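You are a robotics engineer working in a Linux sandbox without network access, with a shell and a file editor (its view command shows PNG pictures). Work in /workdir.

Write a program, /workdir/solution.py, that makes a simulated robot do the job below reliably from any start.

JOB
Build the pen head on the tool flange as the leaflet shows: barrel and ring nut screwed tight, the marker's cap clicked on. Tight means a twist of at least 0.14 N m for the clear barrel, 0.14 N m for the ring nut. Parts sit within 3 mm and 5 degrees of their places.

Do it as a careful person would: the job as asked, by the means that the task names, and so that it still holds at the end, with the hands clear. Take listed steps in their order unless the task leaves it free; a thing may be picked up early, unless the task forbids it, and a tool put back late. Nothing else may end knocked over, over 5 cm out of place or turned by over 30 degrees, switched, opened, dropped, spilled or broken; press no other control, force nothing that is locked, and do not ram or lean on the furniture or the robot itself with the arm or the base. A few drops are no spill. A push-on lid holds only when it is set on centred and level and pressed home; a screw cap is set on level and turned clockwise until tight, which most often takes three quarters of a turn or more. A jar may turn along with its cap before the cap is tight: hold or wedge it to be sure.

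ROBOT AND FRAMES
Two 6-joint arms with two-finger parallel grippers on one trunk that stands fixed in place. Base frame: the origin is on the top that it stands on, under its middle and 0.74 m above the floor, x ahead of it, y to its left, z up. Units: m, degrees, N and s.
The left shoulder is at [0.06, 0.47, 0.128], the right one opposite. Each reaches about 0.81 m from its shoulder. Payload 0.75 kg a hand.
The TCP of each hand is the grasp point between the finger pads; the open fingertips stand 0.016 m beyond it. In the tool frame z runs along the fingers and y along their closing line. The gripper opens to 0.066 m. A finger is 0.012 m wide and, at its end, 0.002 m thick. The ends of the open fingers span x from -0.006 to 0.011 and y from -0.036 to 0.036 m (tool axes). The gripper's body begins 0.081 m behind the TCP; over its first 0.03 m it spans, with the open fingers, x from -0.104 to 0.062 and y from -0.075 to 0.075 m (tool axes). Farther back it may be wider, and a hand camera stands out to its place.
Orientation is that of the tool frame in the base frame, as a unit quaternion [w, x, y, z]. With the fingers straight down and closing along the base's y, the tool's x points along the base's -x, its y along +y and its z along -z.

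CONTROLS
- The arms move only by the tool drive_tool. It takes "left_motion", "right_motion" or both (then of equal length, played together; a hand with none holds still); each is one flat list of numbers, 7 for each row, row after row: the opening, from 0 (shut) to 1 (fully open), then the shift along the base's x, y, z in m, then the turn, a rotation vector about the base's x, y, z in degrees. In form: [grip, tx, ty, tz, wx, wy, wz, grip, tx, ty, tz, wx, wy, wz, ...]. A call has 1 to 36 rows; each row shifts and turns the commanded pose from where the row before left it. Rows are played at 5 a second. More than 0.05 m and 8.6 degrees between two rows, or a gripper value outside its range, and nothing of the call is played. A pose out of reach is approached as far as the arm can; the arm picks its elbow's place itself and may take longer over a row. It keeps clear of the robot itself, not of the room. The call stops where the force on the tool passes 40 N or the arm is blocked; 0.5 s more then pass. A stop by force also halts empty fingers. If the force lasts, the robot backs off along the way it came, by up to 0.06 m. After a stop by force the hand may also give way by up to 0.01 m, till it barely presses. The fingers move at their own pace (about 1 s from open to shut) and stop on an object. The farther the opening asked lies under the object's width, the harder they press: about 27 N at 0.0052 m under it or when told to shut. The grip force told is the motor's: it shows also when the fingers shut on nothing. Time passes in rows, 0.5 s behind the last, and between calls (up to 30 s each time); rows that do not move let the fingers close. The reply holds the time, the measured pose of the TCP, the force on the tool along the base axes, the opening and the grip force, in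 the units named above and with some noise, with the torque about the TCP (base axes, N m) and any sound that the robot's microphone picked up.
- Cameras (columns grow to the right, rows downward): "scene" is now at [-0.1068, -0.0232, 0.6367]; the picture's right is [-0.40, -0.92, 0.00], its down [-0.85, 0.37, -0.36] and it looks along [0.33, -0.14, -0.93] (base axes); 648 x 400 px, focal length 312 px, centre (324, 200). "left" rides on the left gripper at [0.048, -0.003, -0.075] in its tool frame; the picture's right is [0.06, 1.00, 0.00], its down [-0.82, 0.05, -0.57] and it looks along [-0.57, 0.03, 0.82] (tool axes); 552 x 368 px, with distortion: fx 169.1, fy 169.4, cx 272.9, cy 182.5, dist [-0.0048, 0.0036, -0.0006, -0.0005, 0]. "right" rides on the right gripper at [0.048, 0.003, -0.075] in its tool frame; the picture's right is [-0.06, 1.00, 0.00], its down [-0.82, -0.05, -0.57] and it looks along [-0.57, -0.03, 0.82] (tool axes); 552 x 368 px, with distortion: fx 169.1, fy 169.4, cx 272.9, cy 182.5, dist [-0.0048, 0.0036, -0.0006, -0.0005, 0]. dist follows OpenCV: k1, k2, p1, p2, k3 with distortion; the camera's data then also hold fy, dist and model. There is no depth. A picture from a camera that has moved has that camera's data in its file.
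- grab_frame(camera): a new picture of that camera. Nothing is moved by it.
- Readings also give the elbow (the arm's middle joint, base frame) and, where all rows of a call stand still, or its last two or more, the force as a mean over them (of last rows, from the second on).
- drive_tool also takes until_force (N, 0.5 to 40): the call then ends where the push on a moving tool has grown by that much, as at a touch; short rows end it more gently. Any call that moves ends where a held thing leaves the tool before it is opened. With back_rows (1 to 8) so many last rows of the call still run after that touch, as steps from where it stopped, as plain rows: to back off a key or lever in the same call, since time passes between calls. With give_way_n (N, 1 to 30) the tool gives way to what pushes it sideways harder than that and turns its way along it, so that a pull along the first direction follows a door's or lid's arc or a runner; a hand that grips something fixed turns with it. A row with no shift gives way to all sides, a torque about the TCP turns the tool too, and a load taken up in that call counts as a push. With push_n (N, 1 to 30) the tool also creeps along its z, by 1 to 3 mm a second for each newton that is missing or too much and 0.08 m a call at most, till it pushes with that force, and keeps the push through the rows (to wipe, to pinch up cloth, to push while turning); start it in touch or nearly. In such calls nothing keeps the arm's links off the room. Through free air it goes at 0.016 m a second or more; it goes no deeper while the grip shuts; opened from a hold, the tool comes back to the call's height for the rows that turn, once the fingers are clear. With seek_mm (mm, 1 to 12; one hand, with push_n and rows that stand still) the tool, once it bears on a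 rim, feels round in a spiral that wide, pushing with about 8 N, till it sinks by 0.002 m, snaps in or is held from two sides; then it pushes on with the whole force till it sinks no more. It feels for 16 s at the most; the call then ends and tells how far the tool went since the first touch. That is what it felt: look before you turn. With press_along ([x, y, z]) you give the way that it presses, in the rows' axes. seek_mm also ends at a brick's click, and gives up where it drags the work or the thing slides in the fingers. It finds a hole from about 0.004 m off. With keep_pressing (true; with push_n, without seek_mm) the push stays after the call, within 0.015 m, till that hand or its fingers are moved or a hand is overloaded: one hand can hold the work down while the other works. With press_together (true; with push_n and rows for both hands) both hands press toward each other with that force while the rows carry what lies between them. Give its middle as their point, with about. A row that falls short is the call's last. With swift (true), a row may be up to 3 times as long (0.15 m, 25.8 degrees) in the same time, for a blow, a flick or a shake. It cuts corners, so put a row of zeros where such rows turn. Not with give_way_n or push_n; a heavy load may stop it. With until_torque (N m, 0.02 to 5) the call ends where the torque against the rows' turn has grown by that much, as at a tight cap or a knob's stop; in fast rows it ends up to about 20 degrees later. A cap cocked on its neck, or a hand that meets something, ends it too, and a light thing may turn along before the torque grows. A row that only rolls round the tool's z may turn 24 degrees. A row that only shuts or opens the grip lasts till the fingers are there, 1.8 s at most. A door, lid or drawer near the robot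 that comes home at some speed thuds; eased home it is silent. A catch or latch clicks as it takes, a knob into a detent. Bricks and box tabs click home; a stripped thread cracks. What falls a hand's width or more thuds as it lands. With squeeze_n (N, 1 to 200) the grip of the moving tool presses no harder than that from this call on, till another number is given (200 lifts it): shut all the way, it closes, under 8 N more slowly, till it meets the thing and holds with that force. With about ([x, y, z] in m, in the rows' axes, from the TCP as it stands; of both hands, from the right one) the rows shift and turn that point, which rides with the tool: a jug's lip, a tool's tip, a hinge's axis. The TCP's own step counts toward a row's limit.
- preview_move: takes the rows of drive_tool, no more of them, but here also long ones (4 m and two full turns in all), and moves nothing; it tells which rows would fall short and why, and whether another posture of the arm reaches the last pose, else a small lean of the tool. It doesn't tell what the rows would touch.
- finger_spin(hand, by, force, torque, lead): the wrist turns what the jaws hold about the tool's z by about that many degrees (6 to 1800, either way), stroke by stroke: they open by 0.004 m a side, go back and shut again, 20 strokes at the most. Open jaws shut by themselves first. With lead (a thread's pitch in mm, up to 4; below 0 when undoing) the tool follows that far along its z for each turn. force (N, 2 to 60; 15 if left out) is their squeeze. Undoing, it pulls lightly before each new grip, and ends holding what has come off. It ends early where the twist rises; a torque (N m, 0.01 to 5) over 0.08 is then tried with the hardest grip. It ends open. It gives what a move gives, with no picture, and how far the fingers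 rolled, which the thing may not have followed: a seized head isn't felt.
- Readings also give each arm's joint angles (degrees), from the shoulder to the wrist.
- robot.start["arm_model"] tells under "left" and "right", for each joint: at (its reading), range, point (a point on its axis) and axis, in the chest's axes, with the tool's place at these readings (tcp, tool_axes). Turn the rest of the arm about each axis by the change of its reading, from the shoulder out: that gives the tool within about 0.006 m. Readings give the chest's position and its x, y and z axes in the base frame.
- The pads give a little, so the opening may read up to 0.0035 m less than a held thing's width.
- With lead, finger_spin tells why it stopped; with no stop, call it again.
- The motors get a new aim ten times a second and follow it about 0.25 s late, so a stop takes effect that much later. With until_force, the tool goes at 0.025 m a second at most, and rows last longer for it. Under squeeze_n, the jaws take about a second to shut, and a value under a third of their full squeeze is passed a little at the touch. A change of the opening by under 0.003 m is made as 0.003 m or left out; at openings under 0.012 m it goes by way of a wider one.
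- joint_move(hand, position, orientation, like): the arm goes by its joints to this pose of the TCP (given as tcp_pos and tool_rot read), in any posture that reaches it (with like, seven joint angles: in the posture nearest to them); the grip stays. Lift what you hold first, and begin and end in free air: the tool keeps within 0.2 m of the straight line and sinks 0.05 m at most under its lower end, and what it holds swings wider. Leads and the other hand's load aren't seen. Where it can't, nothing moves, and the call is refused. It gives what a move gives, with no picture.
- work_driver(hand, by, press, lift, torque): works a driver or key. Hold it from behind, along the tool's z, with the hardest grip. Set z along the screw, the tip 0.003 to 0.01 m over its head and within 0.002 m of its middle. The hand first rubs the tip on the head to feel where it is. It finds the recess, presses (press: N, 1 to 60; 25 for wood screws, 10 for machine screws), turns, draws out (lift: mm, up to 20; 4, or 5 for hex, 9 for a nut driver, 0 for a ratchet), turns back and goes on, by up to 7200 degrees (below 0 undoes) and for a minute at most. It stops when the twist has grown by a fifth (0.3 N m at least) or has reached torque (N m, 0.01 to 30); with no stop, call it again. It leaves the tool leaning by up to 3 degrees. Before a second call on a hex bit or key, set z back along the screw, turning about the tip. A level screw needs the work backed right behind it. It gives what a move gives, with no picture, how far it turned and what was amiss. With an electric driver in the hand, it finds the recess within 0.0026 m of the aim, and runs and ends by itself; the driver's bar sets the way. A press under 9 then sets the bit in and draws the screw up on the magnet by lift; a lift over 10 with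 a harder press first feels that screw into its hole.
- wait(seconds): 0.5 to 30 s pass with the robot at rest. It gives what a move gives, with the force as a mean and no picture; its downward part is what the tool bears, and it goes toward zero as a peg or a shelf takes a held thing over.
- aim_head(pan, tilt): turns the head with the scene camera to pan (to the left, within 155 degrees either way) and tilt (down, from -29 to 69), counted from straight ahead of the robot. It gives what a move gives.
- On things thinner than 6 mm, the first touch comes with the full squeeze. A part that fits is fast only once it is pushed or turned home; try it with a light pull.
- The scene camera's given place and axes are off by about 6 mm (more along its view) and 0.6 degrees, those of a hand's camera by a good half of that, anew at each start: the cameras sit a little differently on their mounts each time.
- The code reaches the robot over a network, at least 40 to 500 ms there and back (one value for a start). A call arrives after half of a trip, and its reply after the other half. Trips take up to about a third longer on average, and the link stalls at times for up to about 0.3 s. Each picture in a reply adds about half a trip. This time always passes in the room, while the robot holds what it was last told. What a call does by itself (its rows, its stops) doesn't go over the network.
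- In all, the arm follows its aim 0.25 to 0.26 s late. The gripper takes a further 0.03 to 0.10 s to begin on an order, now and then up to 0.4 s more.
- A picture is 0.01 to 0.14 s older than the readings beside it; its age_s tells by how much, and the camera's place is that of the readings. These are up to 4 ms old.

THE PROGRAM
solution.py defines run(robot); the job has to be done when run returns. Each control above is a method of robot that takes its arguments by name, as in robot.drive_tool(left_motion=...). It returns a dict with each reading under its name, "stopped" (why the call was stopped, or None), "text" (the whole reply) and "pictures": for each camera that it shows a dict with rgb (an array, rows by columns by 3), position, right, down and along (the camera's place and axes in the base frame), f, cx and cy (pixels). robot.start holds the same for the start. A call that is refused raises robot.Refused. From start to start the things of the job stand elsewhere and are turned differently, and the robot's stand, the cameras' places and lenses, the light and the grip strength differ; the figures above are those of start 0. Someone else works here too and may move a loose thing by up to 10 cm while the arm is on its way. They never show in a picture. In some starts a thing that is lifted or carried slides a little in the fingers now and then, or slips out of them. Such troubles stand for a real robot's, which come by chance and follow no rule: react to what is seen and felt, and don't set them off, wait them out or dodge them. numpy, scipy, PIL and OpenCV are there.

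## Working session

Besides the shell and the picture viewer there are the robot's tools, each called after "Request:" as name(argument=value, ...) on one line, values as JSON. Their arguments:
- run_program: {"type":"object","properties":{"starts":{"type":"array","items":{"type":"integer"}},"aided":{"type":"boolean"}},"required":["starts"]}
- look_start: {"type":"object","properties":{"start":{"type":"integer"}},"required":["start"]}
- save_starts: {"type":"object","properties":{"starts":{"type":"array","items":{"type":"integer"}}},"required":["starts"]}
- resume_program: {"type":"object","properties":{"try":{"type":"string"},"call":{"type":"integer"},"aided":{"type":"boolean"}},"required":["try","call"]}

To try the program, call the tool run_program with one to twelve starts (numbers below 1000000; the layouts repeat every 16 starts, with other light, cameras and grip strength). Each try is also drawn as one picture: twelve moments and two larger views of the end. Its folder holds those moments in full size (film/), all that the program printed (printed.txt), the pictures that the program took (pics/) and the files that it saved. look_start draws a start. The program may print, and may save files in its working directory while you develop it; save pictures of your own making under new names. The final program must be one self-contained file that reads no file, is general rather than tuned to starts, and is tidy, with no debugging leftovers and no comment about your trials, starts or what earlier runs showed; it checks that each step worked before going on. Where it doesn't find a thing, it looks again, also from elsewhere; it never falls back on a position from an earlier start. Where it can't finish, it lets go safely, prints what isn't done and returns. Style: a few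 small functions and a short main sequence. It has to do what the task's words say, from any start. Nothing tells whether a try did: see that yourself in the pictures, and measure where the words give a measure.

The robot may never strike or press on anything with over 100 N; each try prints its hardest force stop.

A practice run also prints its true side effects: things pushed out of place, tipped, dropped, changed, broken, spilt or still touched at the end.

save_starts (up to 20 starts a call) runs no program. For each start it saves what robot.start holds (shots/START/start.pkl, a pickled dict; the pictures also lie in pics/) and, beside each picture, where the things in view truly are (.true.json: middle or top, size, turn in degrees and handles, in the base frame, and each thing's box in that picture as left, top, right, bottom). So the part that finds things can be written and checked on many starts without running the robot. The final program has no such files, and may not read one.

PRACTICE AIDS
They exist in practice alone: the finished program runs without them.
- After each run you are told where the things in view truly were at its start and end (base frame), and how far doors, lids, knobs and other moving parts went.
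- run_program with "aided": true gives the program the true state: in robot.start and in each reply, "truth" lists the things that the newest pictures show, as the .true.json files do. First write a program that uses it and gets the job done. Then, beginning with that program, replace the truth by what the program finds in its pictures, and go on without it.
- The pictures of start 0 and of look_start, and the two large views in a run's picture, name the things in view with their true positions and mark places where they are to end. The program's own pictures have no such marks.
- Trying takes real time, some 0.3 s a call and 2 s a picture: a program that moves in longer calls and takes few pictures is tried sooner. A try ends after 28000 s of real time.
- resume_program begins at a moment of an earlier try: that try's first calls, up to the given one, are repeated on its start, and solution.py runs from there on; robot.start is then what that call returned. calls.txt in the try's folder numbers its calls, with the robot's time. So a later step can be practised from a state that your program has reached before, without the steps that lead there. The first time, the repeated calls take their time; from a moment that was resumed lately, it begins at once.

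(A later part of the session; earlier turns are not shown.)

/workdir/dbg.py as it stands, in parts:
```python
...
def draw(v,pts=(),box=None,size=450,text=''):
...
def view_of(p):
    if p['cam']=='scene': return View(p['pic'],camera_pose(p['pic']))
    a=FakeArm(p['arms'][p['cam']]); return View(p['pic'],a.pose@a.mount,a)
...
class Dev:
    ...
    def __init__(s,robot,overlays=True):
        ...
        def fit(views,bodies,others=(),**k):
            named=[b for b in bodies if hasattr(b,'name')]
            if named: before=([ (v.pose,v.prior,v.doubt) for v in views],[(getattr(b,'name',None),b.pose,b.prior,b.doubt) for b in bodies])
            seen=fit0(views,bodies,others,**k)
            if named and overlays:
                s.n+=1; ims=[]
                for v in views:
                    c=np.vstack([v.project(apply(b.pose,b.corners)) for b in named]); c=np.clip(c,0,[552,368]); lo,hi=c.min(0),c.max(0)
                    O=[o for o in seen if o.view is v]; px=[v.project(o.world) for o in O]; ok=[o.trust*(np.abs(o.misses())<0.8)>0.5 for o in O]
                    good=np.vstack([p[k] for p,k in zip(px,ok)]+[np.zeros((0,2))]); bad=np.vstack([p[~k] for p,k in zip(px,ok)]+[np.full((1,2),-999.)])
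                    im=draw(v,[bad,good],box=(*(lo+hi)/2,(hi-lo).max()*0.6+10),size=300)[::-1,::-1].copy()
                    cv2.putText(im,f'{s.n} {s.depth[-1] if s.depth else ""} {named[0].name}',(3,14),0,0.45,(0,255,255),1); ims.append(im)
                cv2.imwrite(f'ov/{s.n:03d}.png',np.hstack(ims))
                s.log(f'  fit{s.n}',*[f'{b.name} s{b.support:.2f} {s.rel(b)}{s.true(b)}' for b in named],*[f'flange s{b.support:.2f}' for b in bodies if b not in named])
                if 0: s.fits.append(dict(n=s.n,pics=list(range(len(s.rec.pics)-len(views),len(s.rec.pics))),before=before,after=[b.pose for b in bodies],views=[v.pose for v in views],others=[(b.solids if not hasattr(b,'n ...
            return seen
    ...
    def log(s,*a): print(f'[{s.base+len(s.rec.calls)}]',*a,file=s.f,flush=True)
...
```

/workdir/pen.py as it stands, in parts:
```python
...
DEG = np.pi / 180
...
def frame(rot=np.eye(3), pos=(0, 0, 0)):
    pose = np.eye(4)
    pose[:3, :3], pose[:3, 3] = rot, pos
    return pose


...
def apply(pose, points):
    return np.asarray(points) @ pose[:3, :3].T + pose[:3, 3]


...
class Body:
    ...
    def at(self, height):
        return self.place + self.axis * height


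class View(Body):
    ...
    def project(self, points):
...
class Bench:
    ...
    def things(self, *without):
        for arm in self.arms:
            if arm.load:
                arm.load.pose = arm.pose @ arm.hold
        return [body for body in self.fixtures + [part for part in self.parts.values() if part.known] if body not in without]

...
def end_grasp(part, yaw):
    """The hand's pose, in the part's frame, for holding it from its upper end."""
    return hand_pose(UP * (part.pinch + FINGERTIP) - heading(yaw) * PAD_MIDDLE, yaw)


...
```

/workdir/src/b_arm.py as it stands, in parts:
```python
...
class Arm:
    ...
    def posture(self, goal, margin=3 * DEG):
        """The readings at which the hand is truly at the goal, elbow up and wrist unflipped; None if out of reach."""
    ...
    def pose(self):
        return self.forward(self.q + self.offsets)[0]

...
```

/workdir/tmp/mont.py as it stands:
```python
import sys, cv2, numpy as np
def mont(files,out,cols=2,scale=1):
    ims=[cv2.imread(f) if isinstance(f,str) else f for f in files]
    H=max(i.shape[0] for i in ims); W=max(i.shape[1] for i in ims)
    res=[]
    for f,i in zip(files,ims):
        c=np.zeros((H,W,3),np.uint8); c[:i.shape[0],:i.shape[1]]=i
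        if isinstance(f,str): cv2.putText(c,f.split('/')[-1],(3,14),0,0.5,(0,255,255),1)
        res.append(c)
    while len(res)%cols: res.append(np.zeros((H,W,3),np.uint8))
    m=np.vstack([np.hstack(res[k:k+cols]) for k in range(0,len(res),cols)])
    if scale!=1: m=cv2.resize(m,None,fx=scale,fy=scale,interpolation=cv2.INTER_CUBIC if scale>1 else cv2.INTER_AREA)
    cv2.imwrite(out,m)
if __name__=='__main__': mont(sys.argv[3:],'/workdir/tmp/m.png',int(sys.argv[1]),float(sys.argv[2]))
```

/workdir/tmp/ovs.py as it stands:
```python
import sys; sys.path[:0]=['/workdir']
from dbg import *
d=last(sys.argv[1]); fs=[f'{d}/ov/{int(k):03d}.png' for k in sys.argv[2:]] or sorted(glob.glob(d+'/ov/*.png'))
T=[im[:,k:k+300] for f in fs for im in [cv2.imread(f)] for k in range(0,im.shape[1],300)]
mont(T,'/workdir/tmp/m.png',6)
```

Request:
run_program(starts=[0,1,2,3], aided=true)

```text
start 0: the program ran to its end; ended at 493 s after 343 calls; force stops 0; side effects: none; picture: runs/019_start0/film.png
truly, at the start (base frame, m): long spring middle [0.098, 0.143, 0.012], turned 157.0 degrees; brass plunger middle [-0.004, 0.174, 0.012], turned -79.0 degrees; purple ink marker middle [0.147, -0.2, 0.068], turned -90.0 degrees; guide bush middle [0.03, -0.221, 0.008], turned 104.0 degrees; clear barrel middle [0.185, -0.08, 0.017], turned -49.0 degrees; ring nut middle [0.013, -0.129, 0.01], turned 75.0 degrees; purple marker cap middle [0.148, -0.26, 0.057], turned -90.0 degrees
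truly, at the end (base frame, m): brass plunger middle [0.118, -0.03, 0.068], turned -171.0 degrees; purple ink marker middle [0.147, -0.2, 0.068], turned -90.0 degrees; guide bush middle [0.03, -0.221, 0.008], turned 104.0 degrees; clear barrel middle [0.117, -0.03, 0.077], turned -16.0 degrees; ring nut middle [0.013, -0.129, 0.01], turned 75.0 degrees; purple marker cap middle [0.148, -0.26, 0.057], turned -90.0 degrees; leaflet middle [0.342, -0.027, 0.133], turned -91.0 degrees
truly, parts that move: light switch rocker turns from -7 (shut) to 7 (open) degrees: 7 at the start, 7 to 7 on the way, 7 at the end
barrel: the left hand cannot reach [ 0.12 -0.03  0.12]
barrel: the barrel is nowhere to be seen
barrel: the barrel is nowhere to be seen
barrel: the barrel is nowhere to be seen
barrel: the barrel is not where it was seen
Stopped: the barrel could not be fitted. Not fitted: barrel, marker, bush, nut, cap

start 1: the program ran to its end; ended at 486 s after 323 calls; force stops 0; side effects: none; picture: runs/019_start1/film.png
truly, at the start (base frame, m): long spring middle [0.079, -0.071, 0.012], turned -80.0 degrees; brass plunger middle [0.139, 0.134, 0.012], turned 120.0 degrees; purple ink marker middle [0.147, -0.15, 0.068], turned -90.0 degrees; guide bush middle [0.005, -0.121, 0.008], turned 152.0 degrees; clear barrel middle [0.18, -0.063, 0.017], turned 93.0 degrees; ring nut middle [0.181, -0.323, 0.01], turned 21.0 degrees; purple marker cap middle [0.148, -0.21, 0.057], turned -90.0 degrees
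truly, at the end (base frame, m): brass plunger middle [0.117, 0.02, 0.068], turned 166.0 degrees; purple ink marker middle [0.147, -0.15, 0.068], turned -90.0 degrees; guide bush middle [0.005, -0.121, 0.008], turned 152.0 degrees; clear barrel middle [0.117, 0.02, 0.077], turned -100.0 degrees; ring nut middle [0.181, -0.323, 0.01], turned 21.0 degrees; purple marker cap middle [0.148, -0.21, 0.057], turned -90.0 degrees; leaflet middle [0.345, 0.057, 0.133], turned -91.0 degrees
truly, parts that move: light switch rocker turns from -7 (shut) to 7 (open) degrees: 7 at the start, 7 to 7 on the way, 7 at the end
barrel: the left hand cannot reach [0.12 0.02 0.12]
barrel: the barrel is nowhere to be seen
barrel: the barrel is nowhere to be seen
barrel: the barrel is nowhere to be seen
barrel: the barrel is nowhere to be seen
Stopped: the barrel could not be fitted. Not fitted: barrel, marker, bush, nut, cap

start 2: the program ran to its end; ended at 1248 s after 1010 calls; force stops 0; side effects: none; picture: runs/019_start2/film.png
truly, at the start (base frame, m): long spring middle [0.076, 0.318, 0.012], turned 145.0 degrees; brass plunger middle [0.147, 0.22, 0.012], turned -133.0 degrees; purple ink marker middle [0.147, -0.2, 0.068], turned -90.0 degrees; guide bush middle [0.068, -0.232, 0.008], turned -48.0 degrees; clear barrel middle [0.073, 0.184, 0.017], turned 60.0 degrees; ring nut middle [-0.007, -0.216, 0.01], turned -52.0 degrees; purple marker cap middle [0.148, -0.26, 0.057], turned -90.0 degrees; leaflet middle [0.31, -0.043, 0.133], turned -95.0 degrees
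truly, at the end (base frame, m): long spring middle [0.116, -0.03, 0.044], turned 157.0 degrees; brass plunger middle [0.116, -0.03, 0.068], turned -135.0 degrees; purple ink marker middle [0.117, -0.03, 0.126], turned -139.0 degrees; clear barrel middle [0.117, -0.03, 0.072], turned 76.0 degrees; ring nut middle [0.117, -0.03, 0.125], turned -127.0 degrees; purple marker cap middle [0.119, -0.03, 0.179], turned -90.0 degrees; leaflet middle [0.31, -0.043, 0.133], turned -95.0 degrees; light switch rocker middle [0.435, -0.63, 0.403], turned to 7.0 degrees (shut -7.0, open 7.0)
truly, parts that move: light switch rocker turns from -7 (shut) to 7 (open) degrees: 7 at the start, 7 to 7 on the way, 7 at the end
marker: the marker does not go in
marker: the marker does not go in
The pen head is built.

start 3: the program ran to its end; ended at 476 s after 365 calls; force stops 0; side effects: none; picture: runs/019_start3/film.png
truly, at the start (base frame, m): long spring middle [0.165, 0.144, 0.012], turned -50.0 degrees; brass plunger middle [0.074, 0.177, 0.012], turned -16.0 degrees; purple ink marker middle [0.147, -0.2, 0.068], turned -90.0 degrees; guide bush middle [0.16, -0.13, 0.008], turned -134.0 degrees; clear barrel middle [0.057, -0.162, 0.017], turned -147.0 degrees; ring nut middle [-0.033, -0.19, 0.01], turned 11.0 degrees; purple marker cap middle [0.148, -0.26, 0.057], turned -90.0 degrees; leaflet middle [0.338, -0.03, 0.133], turned -90.0 degrees
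truly, at the end (base frame, m): long spring middle [0.117, -0.031, 0.044], turned -1.0 degrees; brass plunger middle [0.117, -0.031, 0.068], turned 45.0 degrees; purple ink marker middle [0.147, -0.2, 0.068], turned -90.0 degrees; guide bush middle [0.16, -0.13, 0.008], turned -134.0 degrees; clear barrel middle [0.117, -0.03, 0.077], turned -92.0 degrees; ring nut middle [-0.033, -0.19, 0.01], turned 11.0 degrees; purple marker cap middle [0.148, -0.26, 0.057], turned -90.0 degrees; leaflet middle [0.338, -0.03, 0.133], turned -90.0 degrees
truly, parts that move: light switch rocker turns from -7 (shut) to 7 (open) degrees: 7 at the start, 7 to 7 on the way, 7 at the end
barrel: the left hand cannot reach [ 0.12 -0.03  0.12]
barrel: the barrel is nowhere to be seen
barrel: the barrel is nowhere to be seen
barrel: the barrel is nowhere to be seen
barrel: the barrel is nowhere to be seen
Stopped: the barrel could not be fitted. Not fitted: barrel, marker, bush, nut, cap
```

```bash
cd /workdir; cut -c1-170 runs/019_start2/out.txt | grep -v "find \|settle True\|MARK\|rise\|locate" | sed 's/ flange s/ F/'
```

```text
[0] survey 
[34] pick  spring
[37]   fit1 spring s0.58 [-43.5 350.6  -0.2] ax[0. 0.] T[-42. 348.   0.] t0
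[41]   fit2 spring s0.50 [-43.8 351.1  -1. ] ax[-0.  0.] T[-42. 348.   0.] t0
[47]     glide True n3 gap[-0.2 -0.6 -0.1] f[-0.1, -0.7, 2.0]
[48]     close_on left w0.0157 F33.9
[52]     glide True n4 gap[-0.3 -0.8  1.4] f[0.5, 0.5, -3.4] foot 42.8
[52] set_in  left
[56]   fit3 spring s0.57 [ 1.2 -3.  63.2] ax[-0.2 -0.1] T[ 1. -4. 64.] t0 F0.89
[56] pass_gate  left  
[57]     glide True n1 gap[0.1 1.  0.5] f[0.5, -6.9, 0.8] foot 56.5
[65]     settle False n8 gap[-0.7 -0.3  1.3] 0.2
[67]   fit4 spring s0.52 [ 0.8  0.2 54. ] ax[ 0.  -0.1] T[-0.  0. 54.] t0 F0.88
[78]     glide False n11 gap[ 0.4  0.  -3.1] f[-2.6, 6.8, 7.4] foot 31.1
[82]     glide True n3 gap[-0.1  0.5 -0. ] f[-0.6, 0.6, -2.7]
[84]   fit5 spring s0.51 [-0.4  1.6 30.6] ax[ 0. -0.] T[-1. -1. 32.] t0 F0.87
[84]     is_seated True
[87] pick  plunger
[90]   fit6 plunger s0.61 [ 27.4 252.   -1.3] ax[-0.  0.] T[ 29. 250.  -0.] t0
[93]   fit7 plunger s0.71 [ 27.8 252.   -2.6] ax[-0.  0.] T[ 29. 250.  -0.] t0
[97]     glide True n3 gap[-0.4 -0.5 -0.3] f[1.7, -0.9, 2.2]
[98]     close_on left w0.0194 F32.8
[102]     glide True n4 gap[ 0.2 -0.5  0.3] f[0.0, -0.2, -3.0] foot 42.3
[102] set_in  left
[108]   fit8 plunger s0.54 [-0.  -3.7 75.6] ax[-0.1  0.7] T[-1.  -4.1 76. ] t0 F0.88
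[108] pass_gate  left  
[110]     glide True n2 gap[ 0.5 -0.9  0.1] f[-0.1, -0.9, 2.0] foot 60.9
[118]     settle False n8 gap[ 1.6 -2.2 -0.2] 0.7
[120]   fit9 plunger s0.56 [-1.6  2.4 60.7] ax[ 0.3 -0.5] T[-2.1  1.1 61. ] t1 F0.87
[124]   fit10 plunger s0.58 [ 0.2 -0.  59.7] ax[ 0.2 -0.3] T[-0.  -0.9 60. ] t1 F0.87
[128]     glide False n4 gap[-0.5  0.1 -3.7] f[0.5, 5.3, 3.2] foot 55.7
[132]     glide True n3 gap[-0.2  1.   0.3] f[0.5, 0.7, -2.3]
[134]   fit11 plunger s0.65 [ 0.3 -0.2 55.8] ax[-0.1  0. ] T[ 0. -1. 56.] t0 F0.90
[134]     is_seated True
[137] pick  barrel
[140]   fit12 barrel s0.89 [-71.4 171.   16.8] ax[28.7 49.3] T[-70.  170.9  21.5] t92
[144]   fit13 barrel s0.71 [-71.5 171.5  17.4] ax[28.7 49.4] T[-70.1 170.9  21. ] t92
[151]     glide True n6 gap[ 0.5 -2.6  1.5] f[-0.3, 3.6, 0.1]
[155]     close_on left w0.0289 F32.3
[159]     glide True n4 gap[-0.   0.   0.4] f[-0.2, -0.4, -3.4] foot 60.9
[159] hand_over  left
[167]   fit14 barrel s0.88 [ 16.8 117.7 168.5] ax[ -0.7 -45.3] T[ 17.6 116.6 170.4] t51
[167]   fit15 barrel s0.87 [ 19.2 119.2 168.5] ax[ -1.3 -45.1] T[ 18.1 116.3 170.2] t51
[174]   fit16 barrel s0.88 [ 17.1 117.4 169.6] ax[ -0.8 -45.2] T[ 17.7 116.5 171.3] t51
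[174]   fit17 barrel s0.86 [ 20.9 117.4 169.6] ax[ -1.6 -45. ] T[ 18.4 116.3 171.1] t51
[178]     close_on right w0.0292 F33.3
[181] set_in  right
[186]   fit18 barrel s0.73 [-0.6  0.8 98.5] ax[0.1 0.3] T[ -1.1  -0.3 102. ] t1 F0.96
[186] pass_gate  right  
[188]     glide True n2 gap[0.5 0.5 0.9] f[0.0, 6.9, 0.6] foot 84.1
[191]   fit19 barrel s0.70 [-0.9 -1.  85.5] ax[0.  0.2] T[-2.  -1.1 87. ] t1 F0.94
[198]   fit20 barrel s0.71 [ 0.2  0.1 85. ] ax[-0.  -0.2] T[ 0.   0.1 86. ] t1 F0.94
[204]     glide True n6 gap[-0.7  0.2  0.3] f[0.6, -0.6, 0.8] foot 65.7
[204] pass_gate  right  
[208]     glide True n4 gap[ 1.3  0.4 -0.1] f[-1.1, 0.5, 0.6] foot 38.1
[212]   fit21 barrel s0.73 [ 0.3  0.7 35.9] ax[-0.2 -0.1] T[-0.9  1.1 38. ] t1 F0.93
[220]     glide False n8 gap[ 0.2  0.1 -2.4] f[-1.5, -8.2, 5.3] foot 24.9
[220] screw  right barrel
[226]     close_on right w0.0286 F25.0
[227]     twist 165 got 164.3 m0.09 w0.0286 
[234]     close_on right w0.0294 F25.5
[235]     twist 165 got 164.4 m0.15 w0.0294 
[241]     close_on right w0.0286 F25.9
[242]     twist 165 got 164.0 m0.09 w0.0286 
[247]     close_on right w0.0294 F26.0
[248]     twist 165 got 164.4 m0.12 w0.0294 
[252]     close_on right w0.0286 F26.3
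[253]     twist 165 got 164.0 m0.15 w0.0289 
[258]     close_on right w0.0294 F25.0
[259]     twist 165 got 164.3 m0.07 w0.0294 
[266]     close_on right w0.0286 F25.0
[267]     twist 165 got 78.7 m-0.25 w0.0286 STOP
[268]     twist 4 got 2.5 m0.3 w0.0286 
[269]     twist 4 got 3.8 m0.32 w0.0286 
[270]     twist 4 got 3.9 m0.34 w0.0286 
[271]     twist 4 got 3.7 m0.56 w0.0286 
[271]     tighten 0.46
[275]     glide True n3 gap[ 1.2 -0.7 -0.7] f[-1.2, 0.4, -2.0]
[278]   fit22 barrel s0.87 [ 0.4  0.2 21.6] ax[-1.  -0.5] T[-0.2  0.5 22. ] t0 F0.97
[278]     is_seated True
[281] pick  marker
[284]   fit23 marker s0.71 [  29.2 -170.8    4. ] ax[0. 0.] T[  29. -170.    4.] t0
[288]   fit24 marker s0.72 [  29.3 -171.6    4. ] ax[0. 0.] T[  29. -170.    4.] t0
[299]     glide True n11 gap[-0.3  0.4 -0.3] f[0.6, 0.1, 1.9]
[300]     close_on right w0.0119 F33.5
[304]     glide True n4 gap[-0.6  0.4 -0.2] f[-0.7, 0.6, -3.0] foot 50.2
[304] set_in  right
[310]   fit25 marker s0.45 [ -0.4   3.5 130.8] ax[0.6 0.5] T[ -0.7   3.5 135. ] t0 F0.99
[310] pass_gate  right  
[312]     glide True n2 gap[-2.3  1.2  0.1] f[0.5, 3.1, 1.8] foot 126.9
[317]   fit26 marker s0.44 [ -0.1   0.1 126.2] ax[-0.1 -0.3] T[  0.1  -0.7 131. ] t1 F0.99
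[321]     glide True n4 gap[ 0.  -0.2 -0.6] f[0.4, 5.3, 1.8] foot 108.6
[321] pass_gate  right  
[324]     glide True n3 gap[-0.3  0.7  0.4] f[0.3, 2.7, 2.1] foot 84.6
[330]   fit27 marker s0.40 [-0.   1.2 80.8] ax[1.2 0.2] T[-1.3 -0.2 87. ] t1 F0.98
[338]     settle False n8 gap[ 0.5 -0.7 -0.1] 0.1
[340]   fit28 marker s0.36 [-1.2 -0.5 83.9] ax[0.4 0.6] T[-2.5 -1.6 91. ] t2 F0.98
[347]   fit29 marker s0.33 [-0.8  0.1 83.9] ax[0.8 0.1] T[-1.9 -1.1 91. ] t3 F0.97
[353]     glide False n6 gap[  0.3   0.4 -14.3] f[0.2, -2.9, 4.1] foot 72.3
[356]     glide False n3 gap[ 0.9 -2.6  5.5] f[-0.9, 6.2, 1.4] foot 79.5
[362]   fit30 marker s0.38 [ 0.6  2.5 85.1] ax[-0.5 -0.9] T[-1.4  1.  92. ] t4 F0.98
[366]   fit31 marker s0.36 [ 0.8 -0.8 84.3] ax[-0.2  0. ] T[-0.8 -2.  91. ] t4 F0.98
[373]   fit32 marker s0.33 [-0.1 -0.5 84.4] ax[0.1 0.4] T[-1.1 -1.4 92. ] t4 F0.98
[379]     glide False n6 gap[ -0.1   0.5 -14.2] f[0.4, -3.7, 2.8] foot 72.2
[382]     glide False n3 gap[ 0.5 -2.3  5.6] f[-0.4, 5.4, 1.4] foot 79.4
[385]   fit33 marker s0.32 [ 0.8  0.5 83.6] ax[0.4 0.1] T[-0.5 -0.1 91. ] t4 F0.99
[391]     glide False n6 gap[  0.3  -0.  -14.6] f[-2.1, -3.4, -0.1] foot 72.6
[394]     glide True n3 gap[-0.6 -0.1  0.4] f[1.6, 1.3, -2.7] foot 84.6
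[402]     settle False n8 gap[-0.7  0.1  0. ] 0.1
[404]   fit34 marker s0.34 [-1.2 -1.1 84.2] ax[0.3 0.5] T[-2.3 -1.5 91. ] t4 F0.98
[408]   fit35 marker s0.33 [-2.5 -1.1 84.3] ax[0.8 0.8] T[-3.9 -1.9 91. ] t4 F0.98
[414]   fit36 marker s0.34 [-1.2 -0.2 83.7] ax[-0.   0.1] T[-2.  -1.1 91. ] t5 F0.99
[421]     glide False n7 gap[ -0.6   0.2 -13.7] f[0.0, -1.6, 6.9] foot 71.7
[426]     glide True n5 gap[ 0.1 -0.6 -1.5] f[-0.9, 3.4, -0.4] foot 86.5
[435]   fit37 marker s0.28 [-1.3  1.3 83.4] ax[0.7 0.1] T[-2.8  0.9 91. ] t4 F0.99
[437]   fit38 marker s0.32 [-2.3  0.1 83.3] ax[1.4 0.8] T[-3.6  0.2 91. ] t4 F0.98
[445]   fit39 marker s0.31 [-0.8  1.9 84.9] ax[ 0.6 -0.1] T[-1.7  1.2 92. ] t4 F0.99
[453]     glide False n8 gap[  0.4   0.  -14.2] f[0.2, -4.4, 5.7] foot 72.2
[456]     glide False n3 gap[ 1.1 -2.3  9.5] f[1.5, 6.1, 0.8] foot 75.5
[462]   fit40 marker s0.31 [ 0.4 -1.5 85.5] ax[-0.3 -0. ] T[-0.6 -2.  92. ] t5 F0.98
[469]     glide False n7 gap[ -0.6   1.  -14.6] f[0.8, -2.1, 5.5] foot 72.6
[469]   TROUBLE in pass_gate : the marker does not go in
[469]   TROUBLE in set_in : the marker does not go in
[469] PRINT marker: the marker does not go in
[469] back_off 
[476]     glide True n5 gap[ 0.5  0.6 -1.3] f[0.2, -1.9, -2.1] foot 128.1
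[477] set_in  right
[481]   fit41 marker s0.44 [  3.    2.  144.4] ax[-2.8 -2.2] T[  2.1   1.4 149.1] t5 F0.98
[481] pass_gate  right  
[484]     glide True n3 gap[-0.6 -0.3 -0.5] f[-1.0, 4.7, 2.2] foot 127.5
[490]   fit42 marker s0.45 [  0.9  -0.3 126.4] ax[-0.3  0. ] T[  0.4  -1.  131. ] t2 F0.98
[492]   fit43 marker s0.44 [  0.8  -0.1 126.6] ax[-0.5 -0.1] T[  0.5  -0.8 131. ] t2 F0.99
[496]     glide True n4 gap[-0.3 -1.1 -1.4] f[-0.1, 6.4, 2.2] foot 109.4
[496] pass_gate  right  
[500]     glide True n4 gap[-0.1  1.7 -1.3] f[-0.5, -6.1, -2.2] foot 86.3
[504]   fit44 marker s0.35 [-1.4 -0.3 81.8] ax[1.9 0.8] T[-2.1 -0.9 88. ] t1 F0.98
[508]   fit45 marker s0.32 [-0.8 -1.1 83.7] ax[1.1 0.6] T[-2.2 -1.7 91. ] t3 F0.99
[511]   fit46 marker s0.33 [-0.8 -1.1 83.3] ax[0.8 0.5] T[-1.9 -1.6 91. ] t4 F0.98
[518]     glide False n7 gap[  0.1  -0.5 -14.4] f[0.6, -2.6, 7.9] foot 72.4
[522]     glide True n4 gap[-0.5  0.2 -0.3] f[-0.7, 0.1, -3.2] foot 85.3
[529]   fit47 marker s0.34 [-0.6 -0.7 82.9] ax[0.2 0.5] T[-2.3 -1.5 89. ] t4 F0.98
[531]   fit48 marker s0.30 [-1.1 -1.6 82.6] ax[0.7 0.9] T[-2.7 -3.  89. ] t4 F0.98
[540]   fit49 marker s0.31 [-0.5  1.7 85.5] ax[ 0.2 -0.6] T[-1.2  0.6 93. ] t4 F0.99
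[547]     glide False n7 gap[ -1.2   0.2 -14.2] f[0.7, -3.5, 4.7] foot 72.2
[553]     glide True n6 gap[-0.4  0.1  0.9] f[0.2, 3.4, 1.2] foot 84.1
[555]   fit50 marker s0.30 [ 1.  -1.3 84.6] ax[0.4 0.7] T[-0.5 -2.7 92. ] t3 F0.99
[557]   fit51 marker s0.32 [ 0.1 -2.  85.3] ax[1.1 1.1] T[-1.2 -3.3 92. ] t3 F0.99
[565]     settle False n8 gap[ 0.4 -0.2  0.9] 0.4
[567]   fit52 marker s0.32 [-0.2  0.5 83.1] ax[1.1 0.2] T[-1.3 -0.2 89. ] t4 F0.99
[574]     glide False n7 gap[ -0.8   0.3 -15. ] f[0.5, -3.7, 6.0] foot 73.0
[577]     glide True n3 gap[-0.  -0.7 -1.2] f[1.2, 1.4, -1.2] foot 86.2
[585]     settle False n8 gap[ 0.3 -0.7  1.5] 0.3
[587]   fit53 marker s0.31 [-3.2 -0.6 81.1] ax[0.6 0.4] T[-4.7 -1.5 89. ] t3 F0.98
[591]   fit54 marker s0.27 [-1.5 -0.1 84.3] ax[ 0.3 -0. ] T[-2.4 -1.  92. ] t4 F0.97
[598]     glide False n7 gap[  0.7   0.4 -13.5] f[-0.6, -4.1, 6.1] foot 71.6
[601]     glide False n3 gap[-0.1 -0.1 12.9] f[-1.8, 3.5, 6.3] foot 72.1
[606]   fit55 marker s0.36 [ 0.2 -0.  83.5] ax[-0.2  0.9] T[-0.8 -0.  91. ] t4 F0.97
[608]   fit56 marker s0.35 [ 0.2  0.2 83.6] ax[-0.1  0.9] T[-0.9  0.  92. ] t4 F0.97
[610]   fit57 marker s0.35 [ 0.1  0.3 83.7] ax[-0.1  0.8] T[-0.9  0.1 92. ] t4 F0.98
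[618]     glide False n8 gap[ -1.   -0.8 -14. ] f[-0.5, -3.4, 6.0] foot 72.0
[622]     glide True n4 gap[ 0.6  0.4 -0.4] f[-0.3, 0.4, -2.5] foot 85.4
[628]   fit58 marker s0.31 [-2.  -2.2 83.6] ax[1.2 0.4] T[-3.4 -2.4 92. ] t3 F0.96
[633]   fit59 marker s0.34 [ 0.3 -2.5 84.3] ax[0.3 0.6] T[-0.3 -2.6 93. ] t4 F0.97
[641]     settle False n8 gap[ 0.1 -0.  -1.3] 0.3
[643]   fit60 marker s0.32 [ 0.  -1.5 87.7] ax[0.1 0.2] T[-1.1 -2.2 93. ] t4 F0.98
[649]     glide False n6 gap[  0.6   0.2 -15.9] f[-1.2, -3.1, 2.7] foot 74.0
[649]   TROUBLE in pass_gate : the marker does not go in
[649]   TROUBLE in set_in : the marker does not go in
[649] PRINT marker: the marker does not go in
[649] back_off 
[656]     glide True n5 gap[ 0.1 -0.7 -1.1] f[0.0, 0.2, -3.2] foot 129.8
[657] set_in  right
[661]   fit61 marker s0.42 [  0.6   1.  143.5] ax[-2.  -1.9] T[  0.3   0.1 147.1] t5 F0.98
[661] pass_gate  right  
[663]     glide True n2 gap[-0.1 -1.4  0.7] f[0.6, 6.5, 2.4] foot 126.3
[666]   fit62 marker s0.37 [ -0.5   0.1 125. ] ax[0.6 0.4] T[ -1.7  -0.4 129. ] t2 F0.98
[671]     glide True n5 gap[ 0.3 -0.1 -0.4] f[-1.1, 1.3, 1.4] foot 108.4
[671] pass_gate  right  
[674]     glide True n3 gap[-0.4  0.3 -0.4] f[0.2, 0.2, 2.6] foot 85.4
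[677]   fit63 marker s0.33 [-2.2 -1.1 80. ] ax[1.7 0.8] T[-2.9 -0.9 87. ] t3 F0.97
[681]   fit64 marker s0.35 [ 0.4  0.1 84.3] ax[-0.4 -0.1] T[-0.5  0.1 92. ] t5 F0.97
[688]     glide False n7 gap[ -0.7   0.2 -14. ] f[0.2, -1.5, 7.0] foot 72.0
[691]     glide True n3 gap[-0.1 -0.7 -0.4] f[-0.3, 0.4, -3.1] foot 85.4
[697]   fit65 marker s0.34 [ 0.2 -0.1 85.1] ax[-0.  -0.2] T[-1.  -0.8 92. ] t4 F0.98
[704]     glide False n7 gap[ -0.1  -0.6 -13.9] f[-0.3, -0.4, 7.6] foot 72.0
[708]     glide True n4 gap[ 0.6 -0.4 -0.9] f[-0.9, 1.5, -2.2] foot 85.9
[713]   fit66 marker s0.34 [ 1.7 -0.5 83.9] ax[-0.8  0.1] T[ 0.9 -1.1 92. ] t3 F0.96
[719]     glide False n6 gap[ -0.7   0.9 -13.9] f[-0.2, -1.9, 2.6] foot 71.9
[724]     glide True n5 gap[ 0.2 -0.5 -1.3] f[-1.1, 4.1, 1.6] foot 86.3
[730]   fit67 marker s0.35 [-1.2  1.1 84. ] ax[-0.  -0.3] T[-2.   0.4 92. ] t2 F0.98
[732]   fit68 marker s0.37 [-1.1  1.3 84. ] ax[-0.2 -0.5] T[-1.8  0.5 92. ] t2 F0.98
[734]   fit69 marker s0.35 [-0.9  1.6 84.2] ax[-0.5 -0.7] T[-1.5  1.8 92. ] t2 F0.98
[743]     glide True n9 gap[0.4 0.3 1.1] f[-1.1, -2.1, -2.9] foot 56.9
[749]     glide True n5 gap[0.9 0.1 0.1] f[-0.7, 0.0, -2.2]
[751]   fit70 marker s0.63 [-0.7 -0.3 58.2] ax[-0.6 -0. ] T[-1.3  0.1 62. ] t0 F0.97
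[751]     is_seated False
[754] pick  bush
[757]   fit71 bush s0.81 [ -49.  -202.7   -0.5] ax[ 0. -0.] T[ -50. -202.   -0.] t0
[761]   fit72 bush s0.86 [ -48.8 -202.8   -1.1] ax[ 0. -0.] T[ -50. -202.   -0.] t0
[764]     glide True n3 gap[-0.2  1.   0.3] f[-1.1, -2.9, 1.2]
[767]     close_on right w0.027 F32.5
[771]     glide True n4 gap[ 0.9  1.1 -0.4] f[0.2, -0.1, -3.2] foot 44.5
[771] set_in  right
[778]   fit73 bush s0.89 [ -0.5   2.1 204.4] ax[-0.1 -0.1] T[  0.   2. 206.] t0 F0.98
[778] pass_gate  right  
[779]     glide True n1 gap[ 0.9  0.9 -1.3] f[0.2, 7.5, 2.3] foot 196.3
[788]   fit74 bush s0.82 [  0.    0.1 194.8] ax[0.2 0.2] T[ -0.  -0. 197.] t1 F0.98
[792]     glide True n4 gap[ 0.8  0.2 -0.4] f[1.1, 7.8, 1.7] foot 176.4
[792] pass_gate  right  
[800]     glide True n8 gap[-0.  -0.1 -0.2] f[-0.5, 0.8, 2.0] foot 127.2
[803]   fit75 bush s0.90 [  0.1   0.7 125.8] ax[ 0.1 -0.1] T[ -0.   1. 127.] t0 F0.99
[809]     glide False n6 gap[ 0.6 -0.3 -2.6] f[-0.6, -1.3, 2.9] foot 112.6
[816]     glide True n6 gap[-0.3 -0.1  0.8] f[0.4, -5.9, -3.0]
[818]   fit76 bush s0.90 [ -0.2   0.4 113.1] ax[-0.  0.] T[ -1.  -0. 114.] t0 F0.98
[818]     is_seated True
[823] pick  nut
[826]   fit77 nut s0.77 [-124.4 -186.7   -1.4] ax[ 0. -0.] T[-125. -186.   -0.] t0
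[829]   fit78 nut s0.73 [-124.1 -186.6   -1.9] ax[ 0. -0.] T[-125. -186.   -0.] t0
[832]     glide True n3 gap[ 0.3  0.6 -1.2] f[-0.8, 0.4, 2.6]
[835]     close_on right w0.0389 F33.2
[839]     glide True n4 gap[ 0.5  0.2 -0.2] f[0.2, 0.3, -3.6] foot 44.0
[839] set_in  right
[845]   fit79 nut s0.83 [  1.3   1.4 200.5] ax[-0.   0.4] T[  2.    0.9 202. ] t1 F0.99
[845] pass_gate  right  
[846]     glide True n1 gap[-1.3  0.3 -0.1] f[1.4, 7.3, 1.7] foot 195.1
[854]   fit80 nut s0.82 [ -0.3  -0.3 193.8] ax[0. 0.] T[ -0.  -0. 195.] t1 F0.99
[859]     glide True n5 gap[-0.3 -0.2  1.3] f[0.4, 4.2, 1.7] foot 174.7
[859] pass_gate  right  
[864]     glide True n5 gap[-1.  -0.  -0.8] f[-0.2, -0.3, 1.0] foot 135.8
[868]   fit81 nut s0.78 [  0.2   0.4 133.7] ax[-0.1  0.2] T[  0.   1. 135.] t1 F0.99
[876]     glide False n8 gap[ 0.7  0.  -2.5] f[-2.9, -5.7, 3.9] foot 117.5
[876] screw  right nut
[885]     close_on right w0.0392 F18.6
[886]     twist 165 got 164.2 m0.09 w0.0392 
[890]     close_on right w0.0389 F17.3
[891]     twist 165 got 164.4 m0.11 w0.0389 
[896]     close_on right w0.0392 F18.2
[897]     twist 165 got 164.6 m0.08 w0.0392 
[905]     settle False n6 gap[1.  0.6 1.3] 0.6
[906]     close_on right w0.0392 F17.6
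[907]     twist 165 got 164.3 m0.14 w0.0392 
[913]     close_on right w0.0394 F18.6
[914]     twist 165 got 164.2 m0.07 w0.0394 
[920]     close_on right w0.0386 F18.7
[921]     twist 165 got 164.1 m0.1 w0.0389 
[928]     close_on right w0.0394 F19.2
[929]     twist 165 got 100.8 m-0.32 w0.0392 STOP
[930]     twist 4 got 2.1 m0.41 w0.0392 
[930]     tighten 0.31
[937]     glide True n6 gap[-0.3  0.7  0.7] f[-0.9, -6.0, -2.4]
[940]   fit82 nut s0.77 [ -0.6  -0.1 113.7] ax[-0. -0.] T[ -1.   0. 115.] t0 F0.97
[940]     is_seated True
[945] pick  cap
[948]   fit83 cap s0.99 [  29.3 -231.1   33.7] ax[-0. -0.] T[  30. -230.   34.] t0
[951]   fit84 cap s0.96 [  29.1 -230.9   33.6] ax[-0. -0.] T[  30. -230.   34.] t0
[956]     glide True n5 gap[-0.3  0.4 -0.4] f[1.4, 0.5, 1.4]
[957]     close_on right w0.0138 F33.2
[961]     glide True n4 gap[0.5 1.2 0.3] f[0.4, 0.2, -3.2] foot 79.2
[961] set_in  right
[968]   fit85 cap s0.73 [  3.1   4.2 201. ] ax[-3.7 -1.1] T[  5.5   4.5 203.1] t1 F0.97
[968] pass_gate  right  
[969]     glide True n1 gap[2.4 0.1 1.2] f[0.3, 5.6, 2.0] foot 193.8
[977]   fit86 cap s0.68 [ -1.1  -0.5 194.3] ax[0.5 0.3] T[  0.8  -0.1 196. ] t3 F0.97
[982]   fit87 cap s0.68 [ -0.7  -0.4 193.2] ax[0.7 0.8] T[  1.7  -0.3 195. ] t4 F0.97
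[997]     glide False n15 gap[-0.4  0.3 -2. ] f[0.2, -2.7, 7.7] foot 155.0
[997] click  right cap
[1000]     drive right EVENT snap 
[1001]     push_until_snap True n4
[1006]     glide True n4 gap[ 0.5  0.2 -1.4] f[-1.8, -7.1, -2.6]
[1008]   fit88 cap s0.83 [ -0.4   0.1 154.6] ax[-0.7 -0.3] T[  1.3   0.1 156. ] t1 F0.98
[1008]     is_seated True
[1010] PRINT The pen head is built.
[1010] END real 507s cpu 67s
```

```bash
cd /workdir && python3 - <<'EOF'
import sys; sys.path.insert(0,'/workdir')
from dbg import *
b,_=pickle.load(open('runs/019_start0/ck_pre_barrel.pkl','rb'))
a=b.arms[0]; p=b.parts['barrel']; p.pose=frame(pos=b.flange.at(0.026))
for yaw in range(0,360,10):
    q=a.posture(p.pose@end_grasp(p,yaw*DEG)); print(yaw,None if q is None else np.degrees(q).round(0),end=' | ')
L=pickle.load(open('runs/019_start2/log.pkl','rb'))
ims=[]
for s in L['snaps']:
    if s['fit'] in(23,25,26,27,29,70):
        b,args=pickle.loads(s['state']); part=args[0] if s['fn']=='measure' else args[1]
        for k in range(2 if s['fn']=='measure' else 1):
            v=view_of(L['pics'][s['pic']+k]); c=v.project(apply(part.pose,part.corners)); lo,hi=c.min(0),c.max(0); lo=np.clip(lo,0,368*1.5); hi=np.clip(hi,0,[552,368])
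            ims.append(draw(v,[],box=(*(lo+hi)/2,(hi-lo).max()*0.55+5),size=470)[::-1,::-1].copy())
mont(ims,'tmp/m.png',4)
EOF
grep -B3 -A3 "cannot reach" runs/019_start0/out.txt | head -20; python3 tmp/ovs.py 019_start2 23 25 26 27 29 70 && cp tmp/m.png tmp/m2.png; python3 - <<'EOF'
import sys; sys.path.insert(0,'/workdir')
from dbg import *
L=pickle.load(open('runs/019_start2/log.pkl','rb'))
ims=[]
for s in L['snaps']:
    if s['fit'] in(23,25,26,27,29,70):
        b,args=pickle.loads(s['state']); part=args[0] if s['fn']=='measure' else args[1]; b.things()
        for k in range(2 if s['fn']=='measure' else 1):
            v=view_of(L['pics'][s['pic']+k]); c=v.project(apply(part.pose,part.corners)); lo,hi=c.min(0),c.max(0); lo=np.clip(lo,0,368*1.5); hi=np.clip(hi,0,[552,368])
            ims.append(draw(v,[],box=(*(lo+hi)/2,(hi-lo).max()*0.55+5),size=470)[::-1,::-1].copy())
mont(ims,'tmp/m.png',4)
EOF
```

```text
0 [ 84.  31.  65.   0.  84. -96.] | 10 [ 84.  31.  65.   0.  84. -86.] | 20 [ 84.  31.  65.   0.  84. -76.] | 30 [ 84.  31.  65.   0.  84. -66.] | 40 [ 84.  31.  65.   0.  84. -56.] | 50 [ 84.  31.  64.   0.  84. -46.] | 60 [ 84.  31.  64.   0.  84. -36.] | 70 [ 84.  31.  64.   0.  84. -26.] | 80 [ 83.  31.  64.   0.  84. -16.] | 90 [83. 32. 64.  0. 84. -6.] | 100 [83. 32. 64.  0. 84.  4.] | 110 [83. 32. 64.  0. 84. 14.] | 120 [83. 31. 64.  0. 84. 24.] | 130 [83. 31. 64.  0. 84. 34.] | 140 [83. 31. 64.  0. 84. 44.] | 150 [83. 31. 65.  0. 84. 54.] | 160 [83. 31. 65.  0. 84. 64.] | 170 [83. 31. 65.  0. 84. 74.] | 180 [83. 31. 65.  0. 84. 84.] | 190 [83. 31. 65.  0. 84. 94.] | 200 [ 83.  31.  65.   0.  84. 104.] | 210 [ 83.  31.  65.   0.  84. 114.] | 220 [ 83.  31.  65.   0.  84. 124.] | 230 [ 83.  31.  66.   0.  84. 134.] | 240 [ 83.  31.  66.   0.  83. 144.]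 | 250 [ 83.  31.  66.   0.  83. 154.] | 260 [ 83.  31.  66.   0.  83. 164.] | 270 None | 280 None | 290 [  83.   31.   66.    0.   83. -166.] | 300 [  84.   31.   66.    0.   83. -156.] | 310 [  84.   31.   66.    0.   83. -146.] | 320 [  84.   31.   66.    0.   83. -136.] | 330 [  84.   31.   66.    0.   84. -126.] | 340 [  84.   31.   65.    0.   84. -116.] | 350 [  84.   31.   65.    0.   84. -106.] | [236]   fit21 barrel s0.77 [ 0.3 -0.6 36.5] ax[-0.2  0.1] T[-0.8 -1.1 39. ] t0 flange s0.92
[245]     glide False n9 gap[ 0.2 -0.1 -2. ] f[-0.6, 9.7, 3.8] foot 24.6
[245] screw  left barrel
[248]   TROUBLE in screw : the left hand cannot reach [ 0.12 -0.03  0.12]
[248] PRINT barrel: the left hand cannot reach [ 0.12 -0.03  0.12]
[248] back_off 
[256]     glide True n7 gap[-0.5 -1.  -0.1] f[-1.7, 8.8, -4.0]
[257]     glide True n0 gap[0. 0. 0.] f[-1.4, -0.7, -0.8]
```

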